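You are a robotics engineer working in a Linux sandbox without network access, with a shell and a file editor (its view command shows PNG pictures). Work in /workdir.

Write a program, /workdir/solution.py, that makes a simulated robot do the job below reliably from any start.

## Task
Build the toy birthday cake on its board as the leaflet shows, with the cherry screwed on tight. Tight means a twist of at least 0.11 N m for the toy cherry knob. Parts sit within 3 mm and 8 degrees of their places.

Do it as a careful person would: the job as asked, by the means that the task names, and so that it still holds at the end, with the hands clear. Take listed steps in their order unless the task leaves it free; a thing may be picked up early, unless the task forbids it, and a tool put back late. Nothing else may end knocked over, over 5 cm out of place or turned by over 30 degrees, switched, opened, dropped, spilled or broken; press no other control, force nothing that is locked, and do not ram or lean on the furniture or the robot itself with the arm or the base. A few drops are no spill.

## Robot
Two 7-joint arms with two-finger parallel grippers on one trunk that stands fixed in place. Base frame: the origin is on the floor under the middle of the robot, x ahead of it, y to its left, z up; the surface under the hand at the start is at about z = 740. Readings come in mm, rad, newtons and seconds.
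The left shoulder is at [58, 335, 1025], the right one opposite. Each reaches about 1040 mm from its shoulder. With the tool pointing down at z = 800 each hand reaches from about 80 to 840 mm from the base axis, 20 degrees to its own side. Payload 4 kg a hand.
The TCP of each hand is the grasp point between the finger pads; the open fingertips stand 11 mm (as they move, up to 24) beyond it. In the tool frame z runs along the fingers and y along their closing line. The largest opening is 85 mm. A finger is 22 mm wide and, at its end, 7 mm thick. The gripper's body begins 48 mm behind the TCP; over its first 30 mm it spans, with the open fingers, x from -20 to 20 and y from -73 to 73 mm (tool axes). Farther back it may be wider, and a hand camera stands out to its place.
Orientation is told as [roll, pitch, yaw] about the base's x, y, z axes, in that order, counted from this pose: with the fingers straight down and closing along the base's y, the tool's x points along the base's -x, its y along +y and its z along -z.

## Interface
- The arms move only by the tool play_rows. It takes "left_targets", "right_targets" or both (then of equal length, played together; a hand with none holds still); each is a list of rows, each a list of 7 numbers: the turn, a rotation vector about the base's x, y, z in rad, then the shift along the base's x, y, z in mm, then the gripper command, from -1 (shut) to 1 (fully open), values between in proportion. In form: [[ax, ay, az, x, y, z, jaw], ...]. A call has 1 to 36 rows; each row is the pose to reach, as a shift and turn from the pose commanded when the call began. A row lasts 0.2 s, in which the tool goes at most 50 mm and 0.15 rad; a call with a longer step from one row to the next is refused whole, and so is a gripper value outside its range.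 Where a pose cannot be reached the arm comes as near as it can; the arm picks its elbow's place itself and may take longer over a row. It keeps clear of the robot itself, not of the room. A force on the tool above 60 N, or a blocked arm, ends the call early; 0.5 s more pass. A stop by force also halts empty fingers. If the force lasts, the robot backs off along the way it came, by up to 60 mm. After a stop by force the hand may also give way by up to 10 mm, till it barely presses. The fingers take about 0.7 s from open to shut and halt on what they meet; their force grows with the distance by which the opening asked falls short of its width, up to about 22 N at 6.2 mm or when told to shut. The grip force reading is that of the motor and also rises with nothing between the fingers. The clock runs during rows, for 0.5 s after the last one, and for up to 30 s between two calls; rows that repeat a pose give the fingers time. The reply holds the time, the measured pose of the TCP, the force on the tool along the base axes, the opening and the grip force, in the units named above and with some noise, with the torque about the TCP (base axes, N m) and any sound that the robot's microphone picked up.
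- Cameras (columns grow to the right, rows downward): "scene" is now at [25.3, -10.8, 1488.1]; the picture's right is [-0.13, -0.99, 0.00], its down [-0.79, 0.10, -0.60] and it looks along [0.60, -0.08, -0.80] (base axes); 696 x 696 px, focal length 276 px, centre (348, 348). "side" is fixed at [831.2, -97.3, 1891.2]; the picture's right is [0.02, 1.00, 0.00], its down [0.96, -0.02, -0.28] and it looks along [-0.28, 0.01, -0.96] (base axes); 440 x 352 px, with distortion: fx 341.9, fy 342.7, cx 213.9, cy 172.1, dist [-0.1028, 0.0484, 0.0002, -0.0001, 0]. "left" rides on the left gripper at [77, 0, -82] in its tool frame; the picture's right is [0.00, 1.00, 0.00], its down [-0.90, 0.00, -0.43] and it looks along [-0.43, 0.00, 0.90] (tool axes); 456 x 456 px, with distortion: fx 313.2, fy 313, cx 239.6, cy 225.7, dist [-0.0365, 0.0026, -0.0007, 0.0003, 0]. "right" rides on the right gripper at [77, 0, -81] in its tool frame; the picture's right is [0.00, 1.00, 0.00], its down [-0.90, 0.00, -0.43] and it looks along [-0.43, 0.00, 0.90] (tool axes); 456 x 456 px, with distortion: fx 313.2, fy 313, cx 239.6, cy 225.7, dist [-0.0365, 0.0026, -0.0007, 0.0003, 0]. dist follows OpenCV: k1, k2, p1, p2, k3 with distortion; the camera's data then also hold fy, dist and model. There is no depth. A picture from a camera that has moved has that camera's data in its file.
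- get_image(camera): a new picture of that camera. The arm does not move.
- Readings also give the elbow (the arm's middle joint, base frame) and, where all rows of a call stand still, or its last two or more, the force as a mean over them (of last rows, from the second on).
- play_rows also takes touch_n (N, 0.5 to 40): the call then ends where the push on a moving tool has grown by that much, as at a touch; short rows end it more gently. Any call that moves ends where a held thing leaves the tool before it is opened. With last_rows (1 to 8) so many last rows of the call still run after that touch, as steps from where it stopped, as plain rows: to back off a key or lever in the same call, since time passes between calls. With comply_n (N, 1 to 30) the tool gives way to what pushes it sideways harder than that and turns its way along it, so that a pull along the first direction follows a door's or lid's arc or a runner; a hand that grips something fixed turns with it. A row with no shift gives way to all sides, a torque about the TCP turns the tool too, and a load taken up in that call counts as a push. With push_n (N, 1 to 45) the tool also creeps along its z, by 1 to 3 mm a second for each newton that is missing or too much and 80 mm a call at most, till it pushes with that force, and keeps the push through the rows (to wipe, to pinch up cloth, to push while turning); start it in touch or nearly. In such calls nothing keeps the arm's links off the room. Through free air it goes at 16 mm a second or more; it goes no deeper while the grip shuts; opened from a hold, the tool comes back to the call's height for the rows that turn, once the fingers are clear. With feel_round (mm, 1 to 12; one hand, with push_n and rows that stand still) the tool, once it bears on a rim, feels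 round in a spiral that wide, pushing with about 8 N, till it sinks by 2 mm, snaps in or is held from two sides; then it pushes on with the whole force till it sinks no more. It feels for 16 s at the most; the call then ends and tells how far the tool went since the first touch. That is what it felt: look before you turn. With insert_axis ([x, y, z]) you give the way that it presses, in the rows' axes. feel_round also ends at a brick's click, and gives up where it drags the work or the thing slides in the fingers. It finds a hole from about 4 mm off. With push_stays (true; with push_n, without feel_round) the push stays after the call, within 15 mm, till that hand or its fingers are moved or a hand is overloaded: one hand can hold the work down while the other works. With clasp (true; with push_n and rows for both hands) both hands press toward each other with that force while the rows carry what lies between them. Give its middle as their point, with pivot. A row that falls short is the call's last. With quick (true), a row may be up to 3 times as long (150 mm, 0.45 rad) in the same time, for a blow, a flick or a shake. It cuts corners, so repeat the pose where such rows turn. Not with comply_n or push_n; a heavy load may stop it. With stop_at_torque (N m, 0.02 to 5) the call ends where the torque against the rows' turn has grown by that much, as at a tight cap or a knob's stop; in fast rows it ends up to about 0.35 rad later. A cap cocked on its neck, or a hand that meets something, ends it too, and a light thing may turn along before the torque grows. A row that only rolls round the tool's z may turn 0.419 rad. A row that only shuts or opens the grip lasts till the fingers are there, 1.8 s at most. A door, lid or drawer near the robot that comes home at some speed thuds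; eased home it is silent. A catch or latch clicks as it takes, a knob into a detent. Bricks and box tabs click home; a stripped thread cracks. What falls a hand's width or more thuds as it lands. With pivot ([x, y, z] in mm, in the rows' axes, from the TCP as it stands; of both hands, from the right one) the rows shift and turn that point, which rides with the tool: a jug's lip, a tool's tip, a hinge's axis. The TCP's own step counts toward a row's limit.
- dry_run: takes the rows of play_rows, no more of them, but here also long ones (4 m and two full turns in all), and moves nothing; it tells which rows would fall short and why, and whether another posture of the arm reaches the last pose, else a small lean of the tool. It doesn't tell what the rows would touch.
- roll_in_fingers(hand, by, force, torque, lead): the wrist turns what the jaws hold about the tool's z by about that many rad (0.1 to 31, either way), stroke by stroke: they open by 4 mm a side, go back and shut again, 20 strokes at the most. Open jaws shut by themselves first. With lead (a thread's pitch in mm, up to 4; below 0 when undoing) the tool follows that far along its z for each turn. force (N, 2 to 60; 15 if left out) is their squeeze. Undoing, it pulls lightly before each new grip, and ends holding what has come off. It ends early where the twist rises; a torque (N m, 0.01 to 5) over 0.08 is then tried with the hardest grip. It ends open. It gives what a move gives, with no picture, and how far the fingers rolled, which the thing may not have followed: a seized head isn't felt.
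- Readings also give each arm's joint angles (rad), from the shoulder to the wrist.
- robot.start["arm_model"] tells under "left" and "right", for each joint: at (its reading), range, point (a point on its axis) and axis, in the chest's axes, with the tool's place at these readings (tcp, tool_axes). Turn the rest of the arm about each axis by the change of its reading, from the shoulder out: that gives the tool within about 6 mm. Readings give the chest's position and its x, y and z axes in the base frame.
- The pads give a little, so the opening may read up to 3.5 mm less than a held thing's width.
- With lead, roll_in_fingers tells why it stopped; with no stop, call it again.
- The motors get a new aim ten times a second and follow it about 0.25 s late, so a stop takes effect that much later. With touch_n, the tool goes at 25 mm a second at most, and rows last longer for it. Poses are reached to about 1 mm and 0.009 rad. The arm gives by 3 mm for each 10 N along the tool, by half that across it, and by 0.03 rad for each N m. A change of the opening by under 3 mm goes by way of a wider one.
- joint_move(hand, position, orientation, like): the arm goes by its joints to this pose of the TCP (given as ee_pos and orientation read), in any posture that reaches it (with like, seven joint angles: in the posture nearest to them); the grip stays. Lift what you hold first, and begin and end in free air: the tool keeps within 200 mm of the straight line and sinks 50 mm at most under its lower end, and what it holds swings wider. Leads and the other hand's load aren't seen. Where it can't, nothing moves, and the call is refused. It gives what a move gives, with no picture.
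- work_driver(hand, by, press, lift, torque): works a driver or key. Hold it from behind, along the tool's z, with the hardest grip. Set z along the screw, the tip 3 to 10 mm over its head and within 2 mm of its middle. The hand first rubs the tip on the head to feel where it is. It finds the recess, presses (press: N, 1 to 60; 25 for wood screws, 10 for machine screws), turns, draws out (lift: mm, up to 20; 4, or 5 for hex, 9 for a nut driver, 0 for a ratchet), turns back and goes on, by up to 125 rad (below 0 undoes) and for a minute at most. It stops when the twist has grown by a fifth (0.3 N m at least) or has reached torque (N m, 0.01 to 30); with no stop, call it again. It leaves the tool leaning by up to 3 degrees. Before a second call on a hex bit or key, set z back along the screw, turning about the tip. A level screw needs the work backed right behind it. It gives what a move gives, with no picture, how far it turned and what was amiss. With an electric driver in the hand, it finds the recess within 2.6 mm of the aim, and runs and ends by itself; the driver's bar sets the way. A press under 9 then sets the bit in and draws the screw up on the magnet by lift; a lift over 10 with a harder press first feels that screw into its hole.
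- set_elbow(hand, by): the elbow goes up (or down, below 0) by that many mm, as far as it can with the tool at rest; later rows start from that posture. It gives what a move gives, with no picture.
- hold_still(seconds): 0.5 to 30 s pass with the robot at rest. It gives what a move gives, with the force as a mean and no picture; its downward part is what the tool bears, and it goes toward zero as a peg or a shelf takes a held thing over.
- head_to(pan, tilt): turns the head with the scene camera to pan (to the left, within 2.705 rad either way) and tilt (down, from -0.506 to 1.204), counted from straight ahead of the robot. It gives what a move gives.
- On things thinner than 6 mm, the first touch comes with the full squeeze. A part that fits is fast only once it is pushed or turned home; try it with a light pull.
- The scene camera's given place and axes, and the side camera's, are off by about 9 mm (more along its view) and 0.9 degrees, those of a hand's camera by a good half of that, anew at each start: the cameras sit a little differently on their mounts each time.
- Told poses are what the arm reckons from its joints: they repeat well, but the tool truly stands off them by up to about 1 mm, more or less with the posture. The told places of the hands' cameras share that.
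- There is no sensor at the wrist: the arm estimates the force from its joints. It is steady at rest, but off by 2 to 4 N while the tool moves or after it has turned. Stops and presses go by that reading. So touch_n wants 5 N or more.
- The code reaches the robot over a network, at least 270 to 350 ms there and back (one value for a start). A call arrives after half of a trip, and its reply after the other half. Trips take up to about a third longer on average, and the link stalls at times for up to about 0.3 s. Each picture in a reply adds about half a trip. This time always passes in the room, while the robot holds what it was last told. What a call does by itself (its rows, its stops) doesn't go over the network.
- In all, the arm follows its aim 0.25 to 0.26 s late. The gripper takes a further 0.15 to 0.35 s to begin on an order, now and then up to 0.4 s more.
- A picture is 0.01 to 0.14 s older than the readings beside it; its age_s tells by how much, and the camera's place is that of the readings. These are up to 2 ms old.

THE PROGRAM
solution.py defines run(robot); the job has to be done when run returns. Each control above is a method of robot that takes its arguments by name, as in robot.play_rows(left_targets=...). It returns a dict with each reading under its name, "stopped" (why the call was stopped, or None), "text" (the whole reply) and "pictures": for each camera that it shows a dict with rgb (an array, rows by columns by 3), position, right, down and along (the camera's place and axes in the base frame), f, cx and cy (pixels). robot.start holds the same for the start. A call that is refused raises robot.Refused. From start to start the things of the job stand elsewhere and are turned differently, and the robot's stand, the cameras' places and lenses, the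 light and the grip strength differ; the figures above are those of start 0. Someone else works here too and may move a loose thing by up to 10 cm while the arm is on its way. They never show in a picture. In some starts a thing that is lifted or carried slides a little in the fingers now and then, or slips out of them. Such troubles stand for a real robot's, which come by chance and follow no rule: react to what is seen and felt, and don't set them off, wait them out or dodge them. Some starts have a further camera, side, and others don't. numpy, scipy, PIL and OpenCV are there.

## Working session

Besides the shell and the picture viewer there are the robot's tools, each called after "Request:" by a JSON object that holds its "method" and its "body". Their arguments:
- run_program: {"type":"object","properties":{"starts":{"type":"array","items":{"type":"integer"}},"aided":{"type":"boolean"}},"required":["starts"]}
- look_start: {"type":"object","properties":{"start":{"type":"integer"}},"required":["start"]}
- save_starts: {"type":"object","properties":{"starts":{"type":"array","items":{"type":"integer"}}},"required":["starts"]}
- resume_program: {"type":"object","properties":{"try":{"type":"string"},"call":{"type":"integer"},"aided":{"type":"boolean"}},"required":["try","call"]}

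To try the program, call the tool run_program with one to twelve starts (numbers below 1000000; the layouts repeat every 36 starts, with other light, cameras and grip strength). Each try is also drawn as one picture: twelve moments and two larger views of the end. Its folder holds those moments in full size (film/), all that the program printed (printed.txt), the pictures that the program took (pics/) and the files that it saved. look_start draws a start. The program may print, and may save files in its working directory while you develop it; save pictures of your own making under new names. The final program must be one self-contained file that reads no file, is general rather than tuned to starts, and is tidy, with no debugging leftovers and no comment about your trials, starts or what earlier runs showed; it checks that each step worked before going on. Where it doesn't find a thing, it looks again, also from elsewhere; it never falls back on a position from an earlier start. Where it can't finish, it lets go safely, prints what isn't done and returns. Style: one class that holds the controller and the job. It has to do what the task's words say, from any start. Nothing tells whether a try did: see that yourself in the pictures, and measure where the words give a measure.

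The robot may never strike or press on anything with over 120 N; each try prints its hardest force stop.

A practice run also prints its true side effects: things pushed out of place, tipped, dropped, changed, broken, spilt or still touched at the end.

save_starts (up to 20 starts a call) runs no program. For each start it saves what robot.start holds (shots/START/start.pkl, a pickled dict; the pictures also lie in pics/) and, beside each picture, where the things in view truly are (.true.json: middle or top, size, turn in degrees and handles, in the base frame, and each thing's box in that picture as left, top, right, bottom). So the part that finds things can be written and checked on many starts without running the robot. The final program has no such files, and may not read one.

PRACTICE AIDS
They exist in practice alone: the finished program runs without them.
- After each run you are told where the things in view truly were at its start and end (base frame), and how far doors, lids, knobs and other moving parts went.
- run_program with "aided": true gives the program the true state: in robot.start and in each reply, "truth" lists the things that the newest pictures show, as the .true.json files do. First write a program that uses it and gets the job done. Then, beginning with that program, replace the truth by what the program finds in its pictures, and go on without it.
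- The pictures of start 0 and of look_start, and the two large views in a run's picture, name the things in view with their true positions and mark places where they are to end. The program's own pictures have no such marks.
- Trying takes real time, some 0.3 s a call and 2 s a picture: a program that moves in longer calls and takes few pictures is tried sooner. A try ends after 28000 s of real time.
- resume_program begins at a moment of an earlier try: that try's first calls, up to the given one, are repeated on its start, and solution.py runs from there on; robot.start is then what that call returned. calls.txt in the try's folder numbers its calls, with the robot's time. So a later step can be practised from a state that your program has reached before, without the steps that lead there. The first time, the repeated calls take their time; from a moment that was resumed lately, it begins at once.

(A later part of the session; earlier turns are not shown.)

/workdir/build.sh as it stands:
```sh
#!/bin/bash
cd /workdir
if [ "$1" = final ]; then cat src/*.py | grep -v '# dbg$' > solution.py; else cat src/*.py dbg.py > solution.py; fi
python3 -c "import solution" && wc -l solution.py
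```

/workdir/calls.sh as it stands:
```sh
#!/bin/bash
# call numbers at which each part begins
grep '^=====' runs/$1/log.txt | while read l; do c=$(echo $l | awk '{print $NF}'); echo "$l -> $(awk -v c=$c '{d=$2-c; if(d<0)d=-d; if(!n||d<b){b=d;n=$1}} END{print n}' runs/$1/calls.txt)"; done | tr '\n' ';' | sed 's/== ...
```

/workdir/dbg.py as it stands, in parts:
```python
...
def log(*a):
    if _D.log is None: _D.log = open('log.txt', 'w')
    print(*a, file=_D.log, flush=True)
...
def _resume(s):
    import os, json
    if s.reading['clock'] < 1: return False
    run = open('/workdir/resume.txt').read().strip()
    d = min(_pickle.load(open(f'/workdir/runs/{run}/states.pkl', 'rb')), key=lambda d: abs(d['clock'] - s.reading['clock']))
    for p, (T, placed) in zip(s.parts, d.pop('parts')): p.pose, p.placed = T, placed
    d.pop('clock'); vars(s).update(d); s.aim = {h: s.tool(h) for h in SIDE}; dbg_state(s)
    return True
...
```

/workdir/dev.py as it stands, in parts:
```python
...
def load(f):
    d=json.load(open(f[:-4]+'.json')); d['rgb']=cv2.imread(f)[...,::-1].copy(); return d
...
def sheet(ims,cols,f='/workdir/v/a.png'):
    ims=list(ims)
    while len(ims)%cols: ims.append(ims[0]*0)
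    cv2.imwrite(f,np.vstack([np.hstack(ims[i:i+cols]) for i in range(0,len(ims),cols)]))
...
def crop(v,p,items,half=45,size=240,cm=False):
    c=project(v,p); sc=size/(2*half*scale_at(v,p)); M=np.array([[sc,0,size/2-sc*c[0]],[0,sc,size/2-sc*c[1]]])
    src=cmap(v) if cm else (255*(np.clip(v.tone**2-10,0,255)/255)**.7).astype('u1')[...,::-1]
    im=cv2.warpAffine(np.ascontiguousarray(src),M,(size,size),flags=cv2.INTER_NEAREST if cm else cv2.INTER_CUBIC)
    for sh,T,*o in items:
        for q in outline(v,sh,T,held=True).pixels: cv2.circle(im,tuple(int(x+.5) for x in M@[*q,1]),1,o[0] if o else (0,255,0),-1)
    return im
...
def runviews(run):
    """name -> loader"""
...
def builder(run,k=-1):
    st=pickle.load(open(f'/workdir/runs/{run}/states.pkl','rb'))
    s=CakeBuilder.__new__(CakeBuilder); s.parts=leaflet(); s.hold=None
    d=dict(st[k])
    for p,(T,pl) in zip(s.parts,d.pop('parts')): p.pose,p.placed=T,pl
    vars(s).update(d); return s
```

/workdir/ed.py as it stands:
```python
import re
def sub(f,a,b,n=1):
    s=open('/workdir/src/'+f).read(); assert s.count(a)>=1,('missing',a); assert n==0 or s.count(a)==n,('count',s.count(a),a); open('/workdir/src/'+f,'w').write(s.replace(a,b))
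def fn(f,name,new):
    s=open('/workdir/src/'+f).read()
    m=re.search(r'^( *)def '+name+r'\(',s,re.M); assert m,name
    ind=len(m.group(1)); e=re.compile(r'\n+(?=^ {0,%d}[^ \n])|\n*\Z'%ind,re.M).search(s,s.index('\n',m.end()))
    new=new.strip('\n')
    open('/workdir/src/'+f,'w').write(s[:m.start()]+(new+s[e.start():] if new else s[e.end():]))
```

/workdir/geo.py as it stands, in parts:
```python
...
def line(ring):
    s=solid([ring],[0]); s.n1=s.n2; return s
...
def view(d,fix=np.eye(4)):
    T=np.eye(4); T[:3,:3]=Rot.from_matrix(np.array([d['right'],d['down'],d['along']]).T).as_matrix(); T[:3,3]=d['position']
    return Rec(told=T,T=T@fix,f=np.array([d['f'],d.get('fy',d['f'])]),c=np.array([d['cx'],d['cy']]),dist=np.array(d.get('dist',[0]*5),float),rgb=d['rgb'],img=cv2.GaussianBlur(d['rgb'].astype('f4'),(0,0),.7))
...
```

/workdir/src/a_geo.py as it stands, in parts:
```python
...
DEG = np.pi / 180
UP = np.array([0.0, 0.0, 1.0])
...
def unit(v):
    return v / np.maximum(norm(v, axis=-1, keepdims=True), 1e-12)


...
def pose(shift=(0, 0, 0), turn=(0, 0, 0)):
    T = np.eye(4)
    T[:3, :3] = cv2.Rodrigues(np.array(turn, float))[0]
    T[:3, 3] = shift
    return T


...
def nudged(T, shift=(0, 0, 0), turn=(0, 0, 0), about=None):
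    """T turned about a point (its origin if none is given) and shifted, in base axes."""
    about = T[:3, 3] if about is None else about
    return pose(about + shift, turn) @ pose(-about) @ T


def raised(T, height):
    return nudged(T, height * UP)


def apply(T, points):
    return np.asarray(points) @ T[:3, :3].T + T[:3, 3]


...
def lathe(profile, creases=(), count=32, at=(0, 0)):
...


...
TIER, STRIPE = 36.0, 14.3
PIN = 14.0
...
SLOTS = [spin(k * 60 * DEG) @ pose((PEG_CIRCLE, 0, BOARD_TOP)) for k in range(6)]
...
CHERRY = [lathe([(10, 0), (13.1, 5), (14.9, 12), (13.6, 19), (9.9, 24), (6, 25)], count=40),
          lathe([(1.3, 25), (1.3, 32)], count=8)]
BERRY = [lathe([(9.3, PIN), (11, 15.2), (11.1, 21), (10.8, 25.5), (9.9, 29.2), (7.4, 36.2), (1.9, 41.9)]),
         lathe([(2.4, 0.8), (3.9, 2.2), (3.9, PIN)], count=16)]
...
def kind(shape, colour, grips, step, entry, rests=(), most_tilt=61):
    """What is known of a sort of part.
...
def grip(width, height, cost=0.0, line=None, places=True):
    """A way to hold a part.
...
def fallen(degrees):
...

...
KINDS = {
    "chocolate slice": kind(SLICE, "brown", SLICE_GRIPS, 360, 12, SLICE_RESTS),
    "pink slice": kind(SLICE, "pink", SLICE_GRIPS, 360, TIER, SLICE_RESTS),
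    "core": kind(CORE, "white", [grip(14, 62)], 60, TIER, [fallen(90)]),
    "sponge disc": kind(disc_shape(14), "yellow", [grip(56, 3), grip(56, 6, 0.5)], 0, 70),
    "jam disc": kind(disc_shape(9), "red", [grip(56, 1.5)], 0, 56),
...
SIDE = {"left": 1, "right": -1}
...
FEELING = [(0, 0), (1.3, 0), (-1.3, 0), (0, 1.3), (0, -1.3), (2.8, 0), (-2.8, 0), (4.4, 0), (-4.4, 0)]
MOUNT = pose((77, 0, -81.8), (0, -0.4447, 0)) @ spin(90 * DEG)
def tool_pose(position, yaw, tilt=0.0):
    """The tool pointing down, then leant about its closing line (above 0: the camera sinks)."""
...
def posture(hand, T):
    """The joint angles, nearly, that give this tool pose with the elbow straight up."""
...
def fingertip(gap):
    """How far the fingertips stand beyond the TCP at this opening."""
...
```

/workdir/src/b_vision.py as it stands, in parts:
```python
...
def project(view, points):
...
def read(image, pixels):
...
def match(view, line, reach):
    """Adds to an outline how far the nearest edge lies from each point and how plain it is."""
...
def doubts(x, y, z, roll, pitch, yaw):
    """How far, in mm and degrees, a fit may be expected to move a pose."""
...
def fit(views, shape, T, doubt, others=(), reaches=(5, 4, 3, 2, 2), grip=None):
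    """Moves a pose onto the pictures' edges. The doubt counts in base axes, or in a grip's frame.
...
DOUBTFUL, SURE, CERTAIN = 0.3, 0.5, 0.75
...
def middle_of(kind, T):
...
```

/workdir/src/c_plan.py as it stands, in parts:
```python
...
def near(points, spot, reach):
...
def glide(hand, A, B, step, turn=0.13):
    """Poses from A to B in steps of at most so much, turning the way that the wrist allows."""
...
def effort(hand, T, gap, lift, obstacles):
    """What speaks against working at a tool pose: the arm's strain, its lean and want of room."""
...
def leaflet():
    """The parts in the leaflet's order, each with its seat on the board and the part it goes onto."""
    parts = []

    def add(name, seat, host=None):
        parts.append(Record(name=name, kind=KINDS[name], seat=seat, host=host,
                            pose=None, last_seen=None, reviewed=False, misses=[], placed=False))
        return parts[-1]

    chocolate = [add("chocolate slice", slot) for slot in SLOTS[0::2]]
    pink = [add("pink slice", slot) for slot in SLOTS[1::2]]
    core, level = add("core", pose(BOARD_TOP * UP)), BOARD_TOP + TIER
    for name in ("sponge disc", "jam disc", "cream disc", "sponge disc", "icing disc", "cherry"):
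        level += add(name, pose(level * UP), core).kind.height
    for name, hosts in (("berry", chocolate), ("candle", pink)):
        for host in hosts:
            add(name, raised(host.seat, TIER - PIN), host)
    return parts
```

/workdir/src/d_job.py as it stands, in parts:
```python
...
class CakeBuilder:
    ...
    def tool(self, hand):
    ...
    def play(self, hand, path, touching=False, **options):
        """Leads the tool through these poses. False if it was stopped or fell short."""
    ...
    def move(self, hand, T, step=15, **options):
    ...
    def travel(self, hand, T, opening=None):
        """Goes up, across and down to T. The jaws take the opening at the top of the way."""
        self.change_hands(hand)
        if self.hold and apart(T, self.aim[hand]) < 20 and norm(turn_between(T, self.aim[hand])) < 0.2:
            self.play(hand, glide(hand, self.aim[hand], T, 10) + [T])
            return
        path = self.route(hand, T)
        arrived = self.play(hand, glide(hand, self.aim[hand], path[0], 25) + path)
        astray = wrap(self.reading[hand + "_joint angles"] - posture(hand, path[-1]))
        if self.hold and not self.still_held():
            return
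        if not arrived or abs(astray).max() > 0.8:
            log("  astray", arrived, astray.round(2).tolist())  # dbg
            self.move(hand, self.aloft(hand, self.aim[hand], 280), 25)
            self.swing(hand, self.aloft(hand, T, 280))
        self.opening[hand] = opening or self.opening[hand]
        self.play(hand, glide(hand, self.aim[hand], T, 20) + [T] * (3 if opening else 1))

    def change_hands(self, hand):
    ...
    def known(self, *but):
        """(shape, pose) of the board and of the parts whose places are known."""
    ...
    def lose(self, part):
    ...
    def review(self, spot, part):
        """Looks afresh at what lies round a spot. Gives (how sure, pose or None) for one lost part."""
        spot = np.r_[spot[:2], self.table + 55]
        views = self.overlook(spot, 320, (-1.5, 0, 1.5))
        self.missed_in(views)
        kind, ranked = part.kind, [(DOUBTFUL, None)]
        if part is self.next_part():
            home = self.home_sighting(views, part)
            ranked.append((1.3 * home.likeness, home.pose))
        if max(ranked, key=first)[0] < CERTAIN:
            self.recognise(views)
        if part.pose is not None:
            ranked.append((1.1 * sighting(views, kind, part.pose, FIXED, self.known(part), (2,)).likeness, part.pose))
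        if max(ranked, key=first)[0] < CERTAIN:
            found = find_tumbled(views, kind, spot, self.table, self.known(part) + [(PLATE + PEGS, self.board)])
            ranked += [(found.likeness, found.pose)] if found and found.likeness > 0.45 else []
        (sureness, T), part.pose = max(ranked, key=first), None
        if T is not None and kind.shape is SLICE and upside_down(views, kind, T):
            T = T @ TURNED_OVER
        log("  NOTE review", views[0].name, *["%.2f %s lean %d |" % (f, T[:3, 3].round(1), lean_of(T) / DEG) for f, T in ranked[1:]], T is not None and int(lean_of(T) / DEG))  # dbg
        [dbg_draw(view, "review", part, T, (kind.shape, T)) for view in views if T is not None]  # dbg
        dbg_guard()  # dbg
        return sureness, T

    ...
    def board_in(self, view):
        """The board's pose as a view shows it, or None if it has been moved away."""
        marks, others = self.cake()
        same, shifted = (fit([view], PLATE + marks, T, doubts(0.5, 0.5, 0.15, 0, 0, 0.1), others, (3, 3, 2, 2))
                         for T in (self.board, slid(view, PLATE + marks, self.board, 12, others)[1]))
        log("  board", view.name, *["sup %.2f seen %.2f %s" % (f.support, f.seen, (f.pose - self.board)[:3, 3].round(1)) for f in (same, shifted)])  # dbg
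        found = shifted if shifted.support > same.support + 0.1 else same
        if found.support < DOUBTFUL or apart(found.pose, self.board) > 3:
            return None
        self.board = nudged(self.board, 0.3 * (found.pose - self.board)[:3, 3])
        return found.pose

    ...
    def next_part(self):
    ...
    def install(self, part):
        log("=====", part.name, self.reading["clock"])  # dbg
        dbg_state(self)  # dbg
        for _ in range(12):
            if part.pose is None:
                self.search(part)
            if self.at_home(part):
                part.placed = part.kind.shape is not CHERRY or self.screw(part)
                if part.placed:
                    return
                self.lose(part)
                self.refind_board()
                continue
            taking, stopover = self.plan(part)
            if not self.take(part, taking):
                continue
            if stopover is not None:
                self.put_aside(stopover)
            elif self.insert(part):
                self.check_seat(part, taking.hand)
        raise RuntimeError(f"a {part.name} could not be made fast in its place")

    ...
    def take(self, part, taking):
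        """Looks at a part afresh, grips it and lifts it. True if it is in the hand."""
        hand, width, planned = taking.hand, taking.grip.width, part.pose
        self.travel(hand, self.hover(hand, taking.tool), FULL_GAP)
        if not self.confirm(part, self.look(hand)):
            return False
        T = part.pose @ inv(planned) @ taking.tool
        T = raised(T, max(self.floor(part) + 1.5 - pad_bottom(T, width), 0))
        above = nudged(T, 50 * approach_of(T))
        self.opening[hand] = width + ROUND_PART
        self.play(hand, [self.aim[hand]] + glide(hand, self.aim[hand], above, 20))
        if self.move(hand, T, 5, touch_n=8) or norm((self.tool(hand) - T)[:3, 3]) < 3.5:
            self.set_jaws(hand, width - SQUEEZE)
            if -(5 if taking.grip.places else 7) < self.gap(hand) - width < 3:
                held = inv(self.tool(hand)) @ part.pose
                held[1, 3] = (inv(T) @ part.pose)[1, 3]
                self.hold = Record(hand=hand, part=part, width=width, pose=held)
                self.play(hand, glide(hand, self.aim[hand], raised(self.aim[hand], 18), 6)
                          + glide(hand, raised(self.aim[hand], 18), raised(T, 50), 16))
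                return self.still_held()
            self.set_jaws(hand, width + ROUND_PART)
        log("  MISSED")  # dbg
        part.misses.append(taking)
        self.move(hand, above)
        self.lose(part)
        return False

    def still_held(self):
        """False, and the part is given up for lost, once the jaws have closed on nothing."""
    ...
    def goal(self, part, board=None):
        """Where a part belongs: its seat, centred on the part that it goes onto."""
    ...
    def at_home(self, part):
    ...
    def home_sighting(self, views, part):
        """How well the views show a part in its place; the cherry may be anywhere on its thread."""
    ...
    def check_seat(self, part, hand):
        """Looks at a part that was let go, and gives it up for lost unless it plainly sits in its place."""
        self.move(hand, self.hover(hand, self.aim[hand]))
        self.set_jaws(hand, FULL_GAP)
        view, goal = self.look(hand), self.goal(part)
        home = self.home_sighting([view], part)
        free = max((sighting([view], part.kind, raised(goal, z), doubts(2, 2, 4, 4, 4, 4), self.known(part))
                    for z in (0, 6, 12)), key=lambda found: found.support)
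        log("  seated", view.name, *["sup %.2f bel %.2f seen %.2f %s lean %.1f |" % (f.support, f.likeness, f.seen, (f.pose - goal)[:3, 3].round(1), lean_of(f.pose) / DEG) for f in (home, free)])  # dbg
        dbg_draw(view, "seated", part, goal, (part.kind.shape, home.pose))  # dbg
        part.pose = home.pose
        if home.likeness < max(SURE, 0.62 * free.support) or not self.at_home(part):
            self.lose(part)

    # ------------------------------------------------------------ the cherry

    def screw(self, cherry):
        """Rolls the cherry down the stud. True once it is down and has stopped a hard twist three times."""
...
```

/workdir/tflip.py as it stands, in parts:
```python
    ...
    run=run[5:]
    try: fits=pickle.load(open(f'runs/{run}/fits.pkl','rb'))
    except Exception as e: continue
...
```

```bash
cd /workdir; cat dev.py | head -60; ls runs/021_start16/pics | tail -4; cat runs/021_start16/pics/$(ls runs/021_start16/pics | grep json | tail -1)
```

```text
import glob,json,sys,time,pickle
for f in sorted(glob.glob('/workdir/src/*.py')): exec(compile(open(f).read(),f,'exec'))
np.set_printoptions(suppress=True,precision=2,linewidth=200)
def load(f):
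    d=json.load(open(f[:-4]+'.json')); d['rgb']=cv2.imread(f)[...,::-1].copy(); return d
def pics(run,h): return [f for f in sorted(glob.glob(f'/workdir/runs/{run}/pics/*_{h}.png'),key=lambda f:int(f.split('/')[-1].split('_')[0])) if '/000_' not in f]
BOARDS={13:(686,8),22:(622,-80),5:(614,-56),15:(646,60),34:(622,148),3:(594,60)}
def draw(v,items,sc=2,gamma=.7):
    im=cv2.resize((255*(np.clip(v.tone**2-10,0,255)/255)**gamma).astype('u1')[...,::-1],None,fx=sc,fy=sc,interpolation=cv2.INTER_CUBIC)
    for sh,T,*o in items:
        for p in outline(v,sh,T,held=True).pixels: cv2.circle(im,tuple(int(x) for x in (p+.5)*sc),0 if sc<1.5 else 1,o[0] if o else (0,255,0),-1)
    return im
def sheet(ims,cols,f='/workdir/v/a.png'):
    ims=list(ims)
    while len(ims)%cols: ims.append(ims[0]*0)
    cv2.imwrite(f,np.vstack([np.hstack(ims[i:i+cols]) for i in range(0,len(ims),cols)]))
def survey(s,h):
    c=pickle.load(open('/workdir/v/cal.pkl','rb'))[s,h]
    vs=[mount(view_of(load(f),85.2),c.fix) for f in pics(f'005_start{s}',h)]; t=table_tint(vs,c.board)
    return [paint(v,t) for v in vs],c.board
PAL=dict(blue=(255,80,0),red=(0,0,255),pink=(200,130,255),yellow=(0,200,255),white=(255,255,255),brown=(20,50,110),table=(60,120,60))
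def cmap(v):
    im=np.zeros((*v.hand.shape,3),'u1')
    for k,m in v.colours.items(): im[m]=PAL[k]
    return im
def truth(s):
    out=[]
    for t in json.load(open(f'/workdir/shots/{s%36}/pics/000_scene.true.json'))['things']:
        n=[k for k in KINDS if all(w in t['name'] for w in k.split())][0]; c=np.array(t['centre'],float)
        if 'slice' in n: c[:2]+=2.5*np.array([np.cos(t['yaw']*DEG),np.sin(t['yaw']*DEG)])
        out.append((n,c,t['yaw']))
    return out
def crop(v,p,items,half=45,size=240,cm=False):
    c=project(v,p); sc=size/(2*half*scale_at(v,p)); M=np.array([[sc,0,size/2-sc*c[0]],[0,sc,size/2-sc*c[1]]])
    src=cmap(v) if cm else (255*(np.clip(v.tone**2-10,0,255)/255)**.7).astype('u1')[...,::-1]
    im=cv2.warpAffine(np.ascontiguousarray(src),M,(size,size),flags=cv2.INTER_NEAREST if cm else cv2.INTER_CUBIC)
    for sh,T,*o in items:
        for q in outline(v,sh,T,held=True).pixels: cv2.circle(im,tuple(int(x+.5) for x in M@[*q,1]),1,o[0] if o else (0,255,0),-1)
    return im
NAMES=['chocolate slice']*3+['pink slice']*3+['core','sponge disc','jam disc','cream disc','sponge disc','icing disc','cherry']+['berry']*3+['candle']*3
def judge(s,names,res):
    tr=truth(s); out=[]
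    for n,r in zip(names,res):
        if r is None: out.append(n[:4]+':NONE'); continue
        m=middle_of(r.kind,r.pose); d,nm=min((norm(c[:2]-m[:2]),nm) for nm,c,y in tr)
        out.append('%s %.2f/%d%s:%s'%(n[:3],r.belief,len(r.views),'L%d'%(lean_of(r.pose)/DEG) if lean_of(r.pose)>.8 else 'z%d'%round(r.pose[2,3]-740) if n=='candle' else '',('%.0f'%d if nm==n else 'WRONG'+nm[:4]) if d<15 else '(%d,%d)'%tuple(m[:2])))
    return ' | '.join(out)
import re
def runviews(run):
    """name -> loader"""
    d=f'/workdir/runs/{run}'; st=pickle.load(open(d+'/states.pkl','rb'))
    fs=[f for f in sorted(glob.glob(d+'/pics/*.png'),key=lambda f:int(f.split('/')[-1].split('_')[0])) if '/000_' not in f and 'scene' not in f]
    ps=re.findall(r'pic (p\d+) (\w+) ([\d.]+)',open(d+'/log.txt').read()); fs=fs[-len(ps):]
    def get(n):
        name,h,gap=ps[n-1]; assert h in fs[n-1],(fs[n-1],h)
        v=paint(mount(view_of(load(fs[n-1]),float(gap)),st[0]['fix'][h]),st[0]['tint'][h]); v.name=name; return v
    return get,st
def builder(run,k=-1):
    st=pickle.load(open(f'/workdir/runs/{run}/states.pkl','rb'))
    s=CakeBuilder.__new__(CakeBuilder); s.parts=leaflet(); s.hold=None
521_right.json
521_right.png
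528_right.json
528_right.png
{"position": [644.4, -47.9, 1003.1], "right": [0.7974, 0.6033, -0.005], "down": [0.6027, -0.7961, 0.0554], "along": [0.0295, -0.0472, -0.9984], "f": 313.2, "cx": 239.6, "cy": 225.7, "fy": 313.0, "dist": [-0.0365, 0.0026, -0.0007, 0.0003, 0], "model": "radial", "age_s": 0.046}
```

```bash
cd /workdir; cat > pinstat.py <<'EOF'
from dev import *
vec=lambda s:np.array([float(x) for x in s.split()])
rows=[]
for d in sorted(sum([glob.glob('runs/%s*'%a) for a in sys.argv[1:]],[])):
    fs=[f for f in sorted(glob.glob(d+'/pics/*.png'),key=lambda f:int(f.split('/')[-1].split('_')[0])) if '/000_' not in f and 'scene' not in f]
    txt=open(d+'/log.txt').read(); fs=fs[-txt.count(' pic p'):]; st=pickle.load(open(d+'/states.pkl','rb'))
    name='';cur=None
    for l in txt.split('\n'):
        if l.startswith('====='): name=l.split()[1]
        if name not in('berry','candle'): continue
        m=re.match(r'  hold p(\d+) (\S+) \[(.*?)\] (\S+) (\S+) \[(.*?)\] (\S+) (\w*)',l)
        if m:
            j=json.load(open(fs[int(m.group(1))-1][:-4]+'.json')); told=pose(j['position']); told[:3,:3]=np.array([j['right'],j['down'],j['along']]).T; T=told@inv(MOUNT)
            ax=unit(np.cross(T[:3,1],UP)); cur=dict(run=d[5:8]+'_'+d[14:],n=name[0]+m.group(1),hand=fs[int(m.group(1))-1].split('_')[-1][0],hold=vec(m.group(3))[0],sl=bool(m.group(8)),out=ax[:2]@unit((T-st[0]['board'])[:2,3]),tilt=np.arcsin(T[:3,2]@ax)/DEG,ax=ax,ay=T[:3,1],pre=None)
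        m=re.match(r'  board p\d+ sup (\S+) seen \S+ \[(.*?)\]',l)
        if m and cur: cur['board']=vec(m.group(2))@cur['ax']; cur['by']=vec(m.group(2))@cur['ay']
        m=re.match(r'  host sup (\S+) seen (\S+) \[(.*?)\]',l)
        if m and cur: cur['host']=vec(m.group(3))@cur['ax']; cur['hy']=vec(m.group(3))@cur['ay']; cur['seen']=float(m.group(2)); cur['hz']=vec(m.group(3))[2]
        m=re.match(r' +\. [\d.]+ (.) (\d+) \[(.*?)\] e \[(.*?)\] F \[(.*?)\] Tz \S+ gap (\S+) f (\S+) 7',l)
        if m and cur and 'host' in cur:
            e=vec(m.group(4)); cur['snag']=e[2]>4; cur['e']=e@cur['ax']; cur['ey']=e[:2]@cur['ay'][:2]; cur['z']=e[2]+1; rows.append(cur); cur=None
rows=[r for r in rows if not r['sl']]
for sn in (1,0):
    for r in sorted([r for r in rows if r['snag']==sn],key=lambda r:r['out']):
        if sn: print(r['run'],r['n'],r['hand'],*['%s %5.1f'%(k,r[k]) for k in('out','tilt','hold','board','host','seen','hy','e','ey','z')])
    for o in (1,-1):
        R=[r for r in rows if r['snag']==sn and r['out']*o>0]
        print('snag',sn,'out',o,len(R),*['%s %.2f±%.2f'%(k,np.mean([r[k] for r in R]),np.std([r[k] for r in R])) for k in('tilt','hold','board','host','hy','e','ey')])
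EOF
python3 pinstat.py 013 02
```

```text
021_16 b61 l out  -1.0 tilt  -0.0 hold  -0.0 board  -0.6 host   0.3 seen   0.6 hy   0.1 e  -0.3 ey  -0.3 z  11.3
013_6 c71 l out  -1.0 tilt   7.6 hold  -0.9 board   0.0 host   0.3 seen   0.9 hy   0.4 e  -0.5 ey  -0.4 z  12.1
020_6 c69 l out  -1.0 tilt   7.4 hold  -0.9 board  -0.2 host   0.5 seen   0.9 hy   0.3 e  -0.7 ey   0.3 z  11.6
021_16 b67 l out  -1.0 tilt  -0.3 hold   0.8 board  -0.3 host  -0.2 seen   0.8 hy  -0.1 e  -0.0 ey   0.3 z  11.5
020_6 b38 l out  -1.0 tilt  -2.9 hold   0.1 board  -0.5 host   0.3 seen   0.8 hy   0.3 e  -0.7 ey  -0.4 z  13.7
020_6 c62 l out  -1.0 tilt  44.6 hold   0.3 board   0.2 host   1.0 seen   0.9 hy   0.2 e  -0.2 ey   0.6 z   6.1
021_10 b66 l out   0.8 tilt -30.1 hold  -0.1 board  -0.5 host  -1.1 seen   0.4 hy   0.4 e   0.7 ey   0.1 z  11.9
021_9 c75 r out   0.9 tilt -22.5 hold   0.0 board   0.0 host  -0.7 seen   0.4 hy  -0.1 e  -0.0 ey  -0.5 z  10.6
021_12 b79 r out   1.0 tilt -22.6 hold  -0.4 board  -0.2 host  -0.2 seen   0.2 hy   0.9 e   0.4 ey  -0.2 z  12.1
013_1 b71 r out   1.0 tilt -25.2 hold  -0.2 board  -0.4 host   0.5 seen   0.2 hy   0.8 e  -0.4 ey   0.1 z  15.9
021_14 b80 r out   1.0 tilt  -7.8 hold   0.2 board  -0.3 host  -1.3 seen   0.2 hy   0.4 e   0.1 ey   0.1 z  13.1
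021_9 b63 l out   1.0 tilt  -7.6 hold   0.3 board   0.4 host  -0.3 seen   0.2 hy   0.2 e   0.1 ey   0.3 z  12.5
013_4 b62 l out   1.0 tilt  -7.5 hold   0.3 board   0.3 host   0.2 seen   0.2 hy   0.6 e  -0.1 ey  -0.7 z  11.2
013_1 c84 l out   1.0 tilt  -8.0 hold  -0.3 board  -0.3 host  -0.8 seen   0.4 hy  -1.1 e   0.4 ey   0.8 z  11.9
021_14 c86 l out   1.0 tilt  -7.6 hold   0.3 board   0.4 host  -0.0 seen   0.4 hy   0.5 e   0.8 ey  -0.4 z  12.0
013_6 c74 l out   1.0 tilt  -7.4 hold  -0.4 board  -0.1 host   0.2 seen   0.4 hy  -0.1 e  -0.2 ey  -0.3 z  11.6
021_11 b61 l out   1.0 tilt -14.9 hold  -0.6 board  -0.1 host  -1.1 seen   0.2 hy  -0.1 e   0.5 ey   0.1 z  11.7
021_12 c82 l out   1.0 tilt  -7.5 hold  -0.0 board   0.1 host  -0.9 seen   0.3 hy  -0.8 e   0.1 ey   0.1 z  12.3
021_9 c72 r out   1.0 tilt  -7.5 hold   0.8 board  -0.0 host  -1.2 seen   0.4 hy  -0.1 e   0.2 ey   0.1 z  13.0
013_1 b67 l out   1.0 tilt  -7.7 hold  -0.4 board   0.4 host   0.1 seen   0.3 hy   0.8 e   0.2 ey  -0.6 z  12.0
021_7 b66 r out   1.0 tilt  -7.6 hold   0.2 board   0.4 host  -0.5 seen   0.2 hy  -0.1 e   0.7 ey  -0.2 z  12.6
021_14 b74 l out   1.0 tilt  -7.6 hold  -0.2 board   0.2 host  -0.9 seen   0.3 hy   0.0 e  -0.5 ey  -0.3 z  13.1
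021_12 b67 r out   1.0 tilt  -7.4 hold  -0.2 board   0.3 host  -1.6 seen   0.3 hy   0.2 e   0.6 ey  -0.3 z  12.4
021_16 b64 l out   1.0 tilt  -7.5 hold   0.7 board  -0.1 host  -0.6 seen   0.1 hy   0.0 e   0.7 ey  -0.5 z  12.0
013_3 b68 l out   1.0 tilt  -7.3 hold  -1.0 board   0.3 host  -0.5 seen   0.2 hy   0.4 e  -0.3 ey  -0.9 z  11.6
013_6 b65 l out   1.0 tilt  -7.8 hold   0.2 board  -0.3 host  -0.2 seen   0.2 hy  -0.0 e  -0.4 ey  -0.1 z  11.9
021_16 c70 l out   1.0 tilt  -7.9 hold   0.0 board   0.1 host  -0.2 seen   0.4 hy   0.2 e   0.6 ey  -0.2 z  12.5
snag 1 out 1 21 tilt -11.29±7.01 hold -0.04±0.41 board 0.03±0.28 host -0.53±0.55 hy 0.15±0.47 e 0.20±0.41 ey -0.16±0.37
snag 1 out -1 6 tilt 9.39±16.24 hold -0.10±0.62 board -0.23±0.27 host 0.36±0.35 hy 0.20±0.16 e -0.40±0.27 ey 0.02±0.39
snag 0 out 1 22 tilt -16.83±15.99 hold -0.05±0.31 board -0.01±0.31 host -0.12±0.53 hy -0.08±0.50 e 0.08±0.33 ey 0.01±0.35
snag 0 out -1 27 tilt 2.25±9.11 hold -0.17±0.39 board 0.00±0.30 host 0.20±0.42 hy 0.14±0.44 e -0.10±0.24 ey -0.05±0.17
```

```bash
cd /workdir; cat > t.py <<'EOF'
from dev import *
ims=[]
for run,ns in (('021_start8',(59,62,65)),('021_start7',(59,62,67)),('021_start12',(61,74,80)),('021_start9',(67,)),('021_start16',(62,65))):
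    get,st=runviews(run); F={f[0]:f for f in pickle.load(open(f'runs/{run}/fits.pkl','rb'))}
    for n in ns:
        v=get(n); T=F[n][4]; im=crop(v,middle_of(KINDS['berry'],T),[(BERRY,T)],25,300); cv2.putText(im,run[9:]+' p%d'%n,(5,20),0,.6,(255,255,0),2); ims.append(im)
sheet(ims,4)
EOF
OMP_NUM_THREADS=1 python3 t.py
```

```text
(no output)
```

View /workdir/v/a.png

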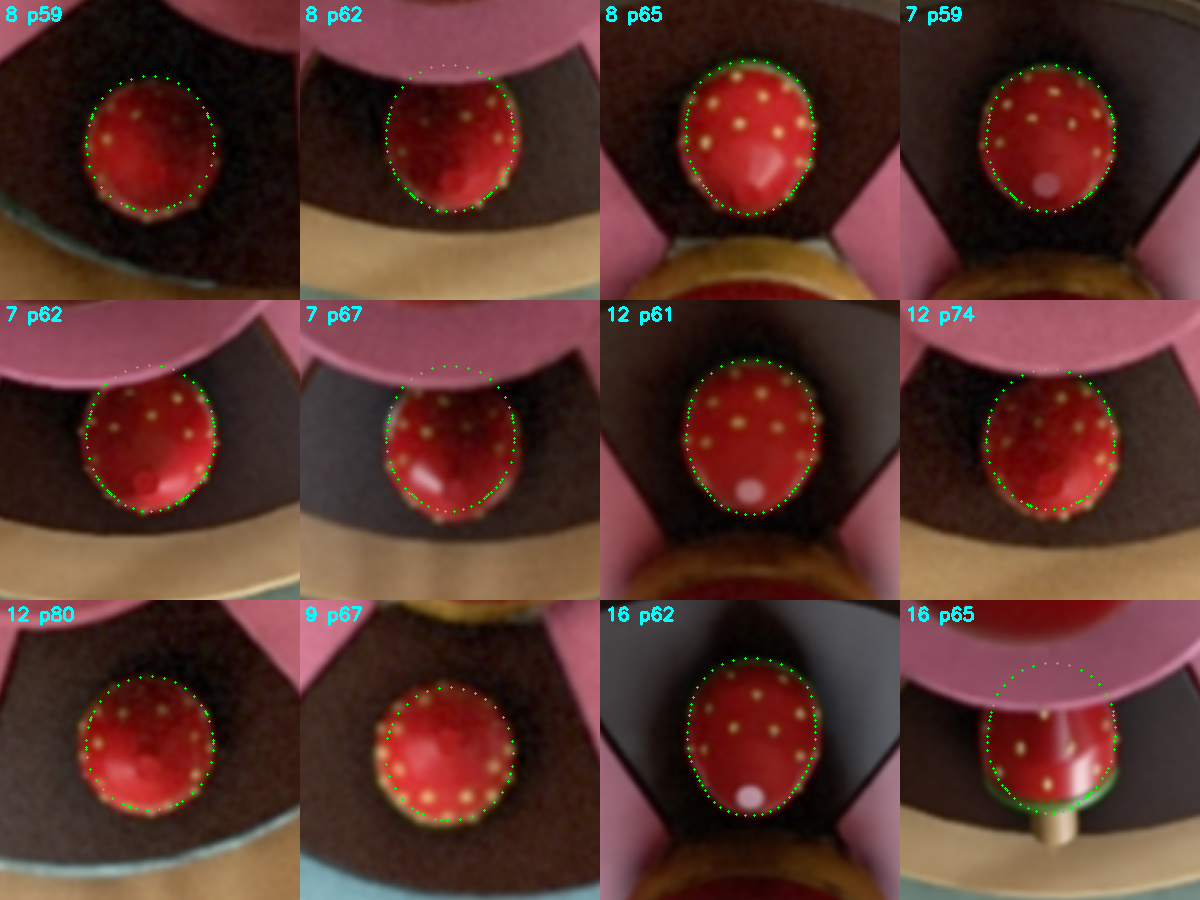

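```bash
cd /workdir; cat > t.py <<'EOF'
from dev import *
def berry(d): return [lathe([(r+d,z+dz*d) for r,z,dz in [(9.3, PIN,0), (11, 15.2,0), (11.1, 21,0), (10.8, 25.5,.1), (9.9, 29.2,.3), (7.4, 36.2,.5)]]+[(1.9+d/2,41.9)]),BERRY[1]]
K={d:kind(berry(d),'red',[grip(22,16)],0,PIN,[fallen(100)]) for d in (0,.3,.6)}
S={d:[] for d in K}; C={d:[] for d in K}; H={d:[] for d in K}
for run in [f'021_start{k}' for k in (7,8,9,10,11,12,14,16)]:
    get,st=runviews(run); F=pickle.load(open(f'runs/{run}/fits.pkl','rb')); s=builder(run,-1); s.parts[-1].pose=s.goal(s.parts[-1])
    views=[get(f[0]) for f in F if f[1]=='seated' and f[2]=='candle']
    for i in (13,14,15):
        p=s.parts[i]; out=[]
        for d,k in K.items():
            p.kind=k; h=s.home_sighting(views,p); out.append(h.likeness)
            if not(run.endswith('16') and i==14): S[d].append(h.likeness)
        if run.endswith('16') and i==14: print('lying',out,[round(s.home_sighting([v],p).likeness,2) for v in views+[get(65),get(68)]])
    for f in F:
        if f[2]=='berry' and f[1] in('confirm','hold'):
            v=get(f[0])
            for d,k in K.items(): (C if f[1]=='confirm' else H)[d].append(fit([v],k.shape,f[4],doubts(1,1,.15,0,0,0),grip=None if f[1]=='confirm' else f[4]).support)
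for d in K: print(d,*['%s mean %.2f min %.2f'%(n,np.mean(x[d]),np.min(x[d])) for n,x in(('seat',S),('confirm',C),('hold',H))])
EOF
OMP_NUM_THREADS=1 python3 t.py
```

```text
lying [np.float64(0.5713580188347009), np.float64(0.5774617615217207), np.float64(0.5728629834940734)] [np.float64(0.71), np.float64(0.38), np.float64(0.74), np.float64(0.74), np.float64(0.34)]
0 seat mean 0.67 min 0.48 confirm mean 0.82 min 0.61 hold mean 0.77 min 0.63
0.3 seat mean 0.69 min 0.49 confirm mean 0.72 min 0.39 hold mean 0.67 min 0.55
0.6 seat mean 0.71 min 0.46 confirm mean 0.61 min 0.22 hold mean 0.55 min 0.45
```

```bash
cd /workdir; cat > t.py <<'EOF'
from dev import *
import dev,collections
G=[1]
def match2(view, line, reach):
    across = np.arange(-reach - 0.5, reach + 0.6, 0.5)
    spots = (line.pixels[:, None] + line.normals[:, None] * across[:, None]).astype(np.float32)
    beside = (line.normals[:, None, ::-1] * (1, -1)).astype(np.float32)
    g=G[0]
    tones = sum(cv2.remap(view.lin[g], spots + k * beside, None, cv2.INTER_CUBIC, borderMode=cv2.BORDER_REPLICATE) for k in (-1, 0, 1)) / 3
    tones=np.maximum(tones,1); tones=tones/(g*(tones**(1/g)).mean(1,keepdims=True)**(g-1))
    slope = norm(tones[:, 2:] - tones[:, :-2], axis=2)
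    before, here, after, across = slope[:, :-2], slope[:, 1:-1], slope[:, 2:], across[2:-2]
    peaks = np.where((here >= before) & (here > after), here, 0)
    best = np.arange(len(spots)), (np.sqrt(peaks) * np.exp(-2 * (across / reach) ** 2)).argmax(1)
    bend = np.minimum(before[best] - 2 * here[best] + after[best], -1e-6)
    line.misses = across[best[1]] + np.clip((before[best] - after[best]) / bend / 4, -0.25, 0.25)
    line.plain = peaks[best] ** 2 / (peaks[best] ** 2 + view.faint ** 2)
    line.weights = line.plain * np.minimum(line.lengths / 3, 1) / (1 + (4 * line.misses / reach) ** 2)
    moved = project(view, line.points[:, None] + 0.01 * np.eye(3)) - line.pixels[:, None]
    line.pull = (moved * line.normals[:, None]).sum(2) / 0.01
    return line
dev.match=match2
vo=dev.view_of
def vo2(p,gap=None):
    v=vo(p,gap); rgb=np.asarray(p['rgb'],np.float32); v.lin={g:cv2.GaussianBlur((rgb+10)**(g/2),(0,0),.7) for g in (1,2,3,4)}; return v
dev.view_of=vo2
S=collections.defaultdict(lambda:collections.defaultdict(list))
for run in [f'021_start{k}' for k in (7,8,9,10,11,12,14,16)]:
    get,st=runviews(run); F=pickle.load(open(f'runs/{run}/fits.pkl','rb'))
    for n,tag,name,guess,T,k in F:
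        if tag not in('confirm','hold','seated'): continue
        v=get(n); s=builder(run,k); others=[] if tag=='hold' else s.known(s.next_part())
        for g in (1,2,3,4):
            G[0]=g; f=fit([v],KINDS[name].shape,T,doubts(1,1,.15,0,0,1),others,(3,2,2),grip=T if tag=='hold' else None)
            z=fit([v],KINDS[name].shape,f.pose,doubts(9,9,9,0,0,1),others,(3,2,2),grip=T if tag=='hold' else None)
            S[name,tag][g].append((f.support,(z.pose-T)[2,3]))
for k in sorted(S): print('%-16s%-8s'%k,*['| %.2f (%.2f) z%4.1f±%.1f'%(np.mean(x,0)[0],np.min(x,0)[0],np.mean(x,0)[1],np.std(x,0)[1]) for g,x in S[k].items()])
EOF
time OMP_NUM_THREADS=1 python3 t.py
```

```text
berry           confirm  | 0.83 (0.61) z-0.6±1.8 | 0.84 (0.66) z-0.0±1.7 | 0.84 (0.66) z 0.6±1.6 | 0.84 (0.67) z 0.9±1.4
berry           hold     | 0.76 (0.59) z 0.1±0.5 | 0.77 (0.59) z 0.2±0.4 | 0.77 (0.59) z 0.3±0.4 | 0.76 (0.58) z 0.4±0.4
berry           seated   | 0.74 (0.52) z 1.0±1.5 | 0.76 (0.53) z 0.6±1.4 | 0.76 (0.55) z 0.3±1.5 | 0.77 (0.59) z 0.3±1.3
candle          confirm  | 0.81 (0.56) z-0.9±1.1 | 0.84 (0.66) z-0.5±1.2 | 0.85 (0.70) z-0.1±1.2 | 0.85 (0.73) z 0.3±1.1
candle          hold     | 0.71 (0.54) z-0.6±0.5 | 0.70 (0.52) z-0.3±0.5 | 0.69 (0.53) z-0.2±0.4 | 0.67 (0.52) z 0.1±0.4
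candle          seated   | 0.83 (0.63) z 0.3±2.1 | 0.87 (0.75) z 0.5±1.5 | 0.88 (0.83) z 0.7±1.0 | 0.89 (0.81) z 1.1±0.7
cherry          confirm  | 0.87 (0.74) z-2.0±1.5 | 0.92 (0.82) z-1.0±1.4 | 0.94 (0.86) z-0.1±1.2 | 0.94 (0.90) z 0.5±1.0
cherry          hold     | 0.81 (0.72) z 0.4±0.4 | 0.79 (0.68) z 0.7±0.4 | 0.76 (0.65) z 0.9±0.5 | 0.73 (0.63) z 1.1±0.6
cherry          seated   | 0.90 (0.81) z-0.0±1.0 | 0.90 (0.85) z 0.9±0.8 | 0.87 (0.79) z 1.6±0.7 | 0.83 (0.71) z 2.2±0.6
chocolate slice confirm  | 0.85 (0.68) z-0.6±0.4 | 0.85 (0.70) z-0.4±0.4 | 0.85 (0.71) z-0.2±0.4 | 0.84 (0.70) z-0.1±0.4
chocolate slice hold     | 0.81 (0.71) z-0.2±0.2 | 0.81 (0.71) z-0.1±0.2 | 0.80 (0.71) z 0.0±0.2 | 0.80 (0.70) z 0.1±0.2
chocolate slice seated   | 0.84 (0.61) z-0.6±0.4 | 0.85 (0.66) z-0.4±0.4 | 0.85 (0.70) z-0.2±0.4 | 0.84 (0.74) z-0.1±0.4
core            confirm  | 0.92 (0.87) z-0.6±0.4 | 0.93 (0.89) z-0.8±0.4 | 0.93 (0.88) z-1.0±0.4 | 0.92 (0.86) z-1.2±0.4
core            hold     | 0.75 (0.67) z-0.2±0.3 | 0.77 (0.69) z-0.3±0.3 | 0.78 (0.68) z-0.4±0.2 | 0.78 (0.68) z-0.4±0.2
core            seated   | 0.90 (0.82) z-0.2±0.4 | 0.92 (0.86) z-0.5±0.4 | 0.91 (0.87) z-0.9±0.4 | 0.91 (0.86) z-1.1±0.4
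cream disc      confirm  | 0.83 (0.71) z-0.2±0.2 | 0.83 (0.73) z-0.5±0.4 | 0.81 (0.70) z-0.8±0.4 | 0.79 (0.64) z-1.0±0.6
cream disc      hold     | 0.85 (0.82) z 0.0±0.1 | 0.85 (0.81) z-0.1±0.1 | 0.85 (0.79) z-0.1±0.1 | 0.84 (0.78) z-0.2±0.1
cream disc      seated   | 0.94 (0.90) z 0.9±0.3 | 0.94 (0.89) z 0.5±0.2 | 0.91 (0.86) z 0.2±0.2 | 0.87 (0.82) z-0.1±0.3
icing disc      confirm  | 0.86 (0.78) z-0.2±0.3 | 0.85 (0.78) z-0.5±0.4 | 0.83 (0.76) z-0.7±0.4 | 0.81 (0.73) z-0.9±0.5
icing disc      hold     | 0.83 (0.78) z-0.2±0.1 | 0.83 (0.79) z-0.2±0.2 | 0.82 (0.80) z-0.2±0.2 | 0.81 (0.78) z-0.2±0.2
icing disc      seated   | 0.82 (0.70) z 0.5±0.3 | 0.81 (0.66) z 0.4±0.2 | 0.79 (0.62) z 0.1±0.2 | 0.75 (0.58) z-0.1±0.3
jam disc        confirm  | 0.83 (0.70) z-0.8±0.6 | 0.80 (0.73) z-0.9±0.7 | 0.78 (0.71) z-0.7±0.8 | 0.76 (0.68) z-0.4±0.8
jam disc        hold     | 0.80 (0.72) z-0.4±0.3 | 0.81 (0.74) z-0.2±0.2 | 0.81 (0.75) z-0.1±0.2 | 0.80 (0.75) z 0.0±0.2
jam disc        seated   | 0.90 (0.85) z 0.2±0.4 | 0.89 (0.86) z 0.2±0.3 | 0.87 (0.83) z 0.2±0.3 | 0.84 (0.78) z 0.2±0.3
pink slice      confirm  | 0.93 (0.86) z 0.1±0.3 | 0.94 (0.87) z-0.2±0.3 | 0.94 (0.87) z-0.4±0.2 | 0.93 (0.86) z-0.6±0.3
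pink slice      hold     | 0.88 (0.80) z-0.2±0.1 | 0.88 (0.81) z-0.2±0.1 | 0.88 (0.81) z-0.2±0.1 | 0.87 (0.80) z-0.2±0.1
pink slice      seated   | 0.91 (0.87) z 0.7±0.3 | 0.94 (0.91) z 0.2±0.3 | 0.95 (0.91) z-0.2±0.4 | 0.95 (0.92) z-0.5±0.4
sponge disc     confirm  | 0.89 (0.78) z 0.2±0.3 | 0.90 (0.80) z-0.2±0.3 | 0.87 (0.75) z-0.6±0.6 | 0.84 (0.68) z-1.0±0.8
sponge disc     hold     | 0.79 (0.62) z-0.1±0.2 | 0.79 (0.64) z-0.1±0.2 | 0.79 (0.66) z-0.1±0.2 | 0.78 (0.64) z-0.0±0.2
sponge disc     seated   | 0.88 (0.77) z 0.8±0.4 | 0.88 (0.77) z 0.5±0.2 | 0.85 (0.76) z 0.2±0.3 | 0.82 (0.74) z 0.0±0.4
real	1m25.733s
user	1m24.819s
sys	0m0.564s
```

```bash
cd /workdir; cat > e1.py <<'EOF'
from ed import *
sub('c_plan.py','''    chocolate = [add("chocolate slice", slot) for slot in SLOTS[0::2]]
    pink = [add("pink slice", slot) for slot in SLOTS[1::2]]
''','''    for name, slots in (("chocolate slice", SLOTS[0::2]), ("pink slice", SLOTS[1::2])):
        for slot in slots:
            add(name, slot)
''')
sub('c_plan.py','''    for name, hosts in (("berry", chocolate), ("candle", pink)):
        for host in hosts:
            add(name, raised(host.seat, TIER - PIN), host)
''','''    for name, slots in (("berry", SLOTS[0::2]), ("candle", SLOTS[1::2])):
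        for slot in slots:
            add(name, raised(slot, TIER - PIN))
''')
sub('c_plan.py','reviewed=False, misses=[], placed=False','reviewed=False, misses=[], felt_amiss=False, placed=False')
sub('d_job.py','''0.3 * (found.pose - self.board)[:3, 3])''','''(0.3, 0.3, 0) * (found.pose - self.board)[:3, 3])''')
sub('d_job.py','''        if part is self.next_part():
''','''        if part is self.next_part() and not part.felt_amiss:
''')
sub('d_job.py','''                part.placed = part.kind.shape is not CHERRY or self.screw(part)
''','''                part.placed = self.make_fast(part)
''')
sub('d_job.py','''                self.hold = Record(hand=hand, part=part, width=width, pose=held)
''','''                self.hold, part.felt_amiss = Record(hand=hand, part=part, width=width, pose=held), False
''')
fn('d_job.py','feel_in','''
    def lower(self, hand, T, step, gently_above=np.inf):
        """Goes down to T until the tool touches. Tries once more, harder, unless it stopped that high."""
        for force in (7, 12):
            if (self.move(hand, T, step, touch_n=force, touching=True) or "left the tool" in self.reading["text"]
                    or self.tool(hand)[2, 3] - T[2, 3] > gently_above):
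                break
        return self.tool(hand)[2, 3] - T[2, 3]

    def feel_in(self, T):
        """Lowers the tool to T. Where the held part snags, tries round the spot where it got deepest."""
        hand, entry = self.hold.hand, self.hold.part.kind.entry
        # A part on a pin tips in the fingers when it is pressed on the mouth of its hole.
        pinned = entry == PIN
        axes = np.array([unit(np.cross(T[:3, 1], UP)), T[:3, 1]])
        centre, deepest, left, tried = np.array([0.5 * pinned, 0]), np.inf, entry, []
        while len(tried) < (7 if pinned else 11):
            offsets = [at for at in centre + FEELING if all(norm(at - other) > 0.6 for other in tried)]
            if not offsets:
                break
            tried.append(offsets[0])
            goal = nudged(T, offsets[0] @ axes)
            start = raised(goal, 4 + (left if norm(offsets[0] - centre) < 2 else max(left, entry)))
            free = raised(self.aim[hand], max(start[2, 3] - self.aim[hand][2, 3], 0))
            self.play(hand, glide(hand, self.aim[hand], free, 8) + glide(hand, free, start, 8))
            left = 1 + self.lower(hand, raised(goal, 1), *((2, 8) if pinned else (3,)))
            log("  left %.1f" % left, "SNAG" * int(left >= 4), offsets[0])  # dbg
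            if not self.still_held():
                return False
            if left < (7 if pinned else 4):
                self.move(hand, raised(goal, max(left - 3.5, -1)), 2, touching=True)
                return True
            if left < deepest - (2.5 if pinned else 0.8):
                centre, deepest = offsets[0], left
        self.move(hand, raised(self.aim[hand], max(entry + 12 - left, 5)), 8)
        return False
''')
sub('d_job.py','''        if home.likeness < max(SURE, 0.62 * free.support) or not self.at_home(part):
            self.lose(part)

    # ------------------------------------------------------------ the cherry
''','''        least = 0.4 if part.kind.shape is BERRY else max(SURE, 0.62 * free.support)
        if home.likeness < least or not self.at_home(part):
            self.lose(part)

    # ------------------------------------------------------------ making a part fast

    def make_fast(self, part):
        """The last touch to a part that was seen in its place. False if it does not feel right."""
        if part.kind.shape is CHERRY:
            return self.screw(part)
        return part.kind.shape is not BERRY or self.press(part)

    def press(self, berry):
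        """Presses a berry home with the shut fingers, and feels by its height that it has not fallen."""
        tip = apply(self.goal(berry), berry.kind.height * UP)
        obstacles, ways = near(self.obstacles(berry), tip, 230), []
        for hand, yaw, tilt in product(SIDE, np.arange(0, 360, 15) * DEG, (0, -15 * DEG)):
            T = tool_pose(tip, yaw, tilt) @ pose(-fingertip(0) * UP)
            roll = posture(hand, T)[6] - posture(hand, self.aim[hand])[6]
            ways.append((effort(hand, T, 0, 30, obstacles) + 0.15 * abs(roll) + (hand != self.working), hand, T))
        _, hand, T = min(ways, key=first)
        self.travel(hand, raised(T, 20), 0)
        height = self.lower(hand, raised(T, -4), 2, -np.inf) - 4
        if height > 2:
            height = self.lower(hand, raised(T, -4), 2) - 4
        log("  pressed %.1f" % height, "NOTE" * int(abs(height) > 1.5))  # dbg
        self.move(hand, raised(T, 20))
        berry.felt_amiss = not -2.5 < height < 2
        return not berry.felt_amiss
''')
sub('d_job.py','''        self.opening[hand] = opening or self.opening[hand]
        self.play(hand, glide(hand, self.aim[hand], T, 20) + [T] * (3 if opening else 1))
''','''        if opening is not None:
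            self.opening[hand] = opening
        self.play(hand, glide(hand, self.aim[hand], T, 20) + [T] * (1 if opening is None else 3))
''')
EOF
python3 e1.py; ./build.sh; ./calls.sh 021_start16; echo 021_start16 > resume.txt; grep -h "host" runs/021_start16/log.txt | head -7
```

```text
1769 solution.py
chocolate slice 125.8 -> 54;chocolate slice 175.8 -> 71;chocolate slice 215.4 -> 90;pink slice 257.4 -> 113;pink slice 298.2 -> 135;pink slice 341.9 -> 155;core 376.4 -> 172;sponge disc 412.2 -> 189;jam disc 450.0 -> 206;cream disc 487.1 -> 223;sponge disc 522.1 -> 240;icing disc 557.4 -> 257;cherry 593.4 -> 274;berry 912.7 -> 338;berry 958.8 -> 359;berry 1025.5 -> 396;candle 1069.5 -> 418;candle 1107.8 -> 437;candle 1141.5 -> 454;
  host sup 0.99 seen 0.08 [-0.6 -0.3  0. ]
  host sup 0.00 seen 0.00 [-0.6 -0.1  0.1]
  host sup 0.76 seen 0.09 [-0.5 -0.1  0.1]
  host sup 0.72 seen 0.18 [-0.6 -0.1  0.2]
  host sup 0.69 seen 0.07 [-0.4 -0.1  0.2]
  host sup 0.64 seen 0.13 [-0.3 -0.4  0.2]
  host sup 0.76 seen 0.62 [-0.2 -0.2  0.1]
```

```bash
cd /workdir; cat > e1.py <<'EOF'
from ed import *
fn('d_job.py','lower','''
    def lower(self, hand, T, step, harder=(0, np.inf)):
        """Goes down toward T till the tool touches, and gives the height left.

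        If that lies within the range harder, it first tries once more with more force.
        """
        for force in (7, 12):
            arrived = self.move(hand, T, step, touch_n=force, touching=True)
            left = self.tool(hand)[2, 3] - T[2, 3]
            if arrived or not harder[0] < left < harder[1] or (self.hold and not self.still_held()):
                break
        return left
''')
sub('d_job.py','''*((2, 8) if pinned else (3,)))''','''2 if pinned else 3, (0, 8 if pinned else np.inf))''')
sub('d_job.py','''        height = self.lower(hand, raised(T, -4), 2, -np.inf) - 4
        if height > 2:
            height = self.lower(hand, raised(T, -4), 2) - 4
''','''        height = self.lower(hand, raised(T, -4), 2, (6, np.inf)) - 4
''')
s=open('dbg.py').read()
s=s.replace("run = open('/workdir/resume.txt').read().strip()","run, *undo = open('/workdir/resume.txt').read().split()").replace("    d.pop('clock');","    for k in undo: s.parts[int(k)].placed = False\n    d.pop('clock');")
open('dbg.py','w').write(s)
EOF
python3 e1.py; ./build.sh; echo "021_start16 13 14" > resume.txt
```

```text
1772 solution.py
```

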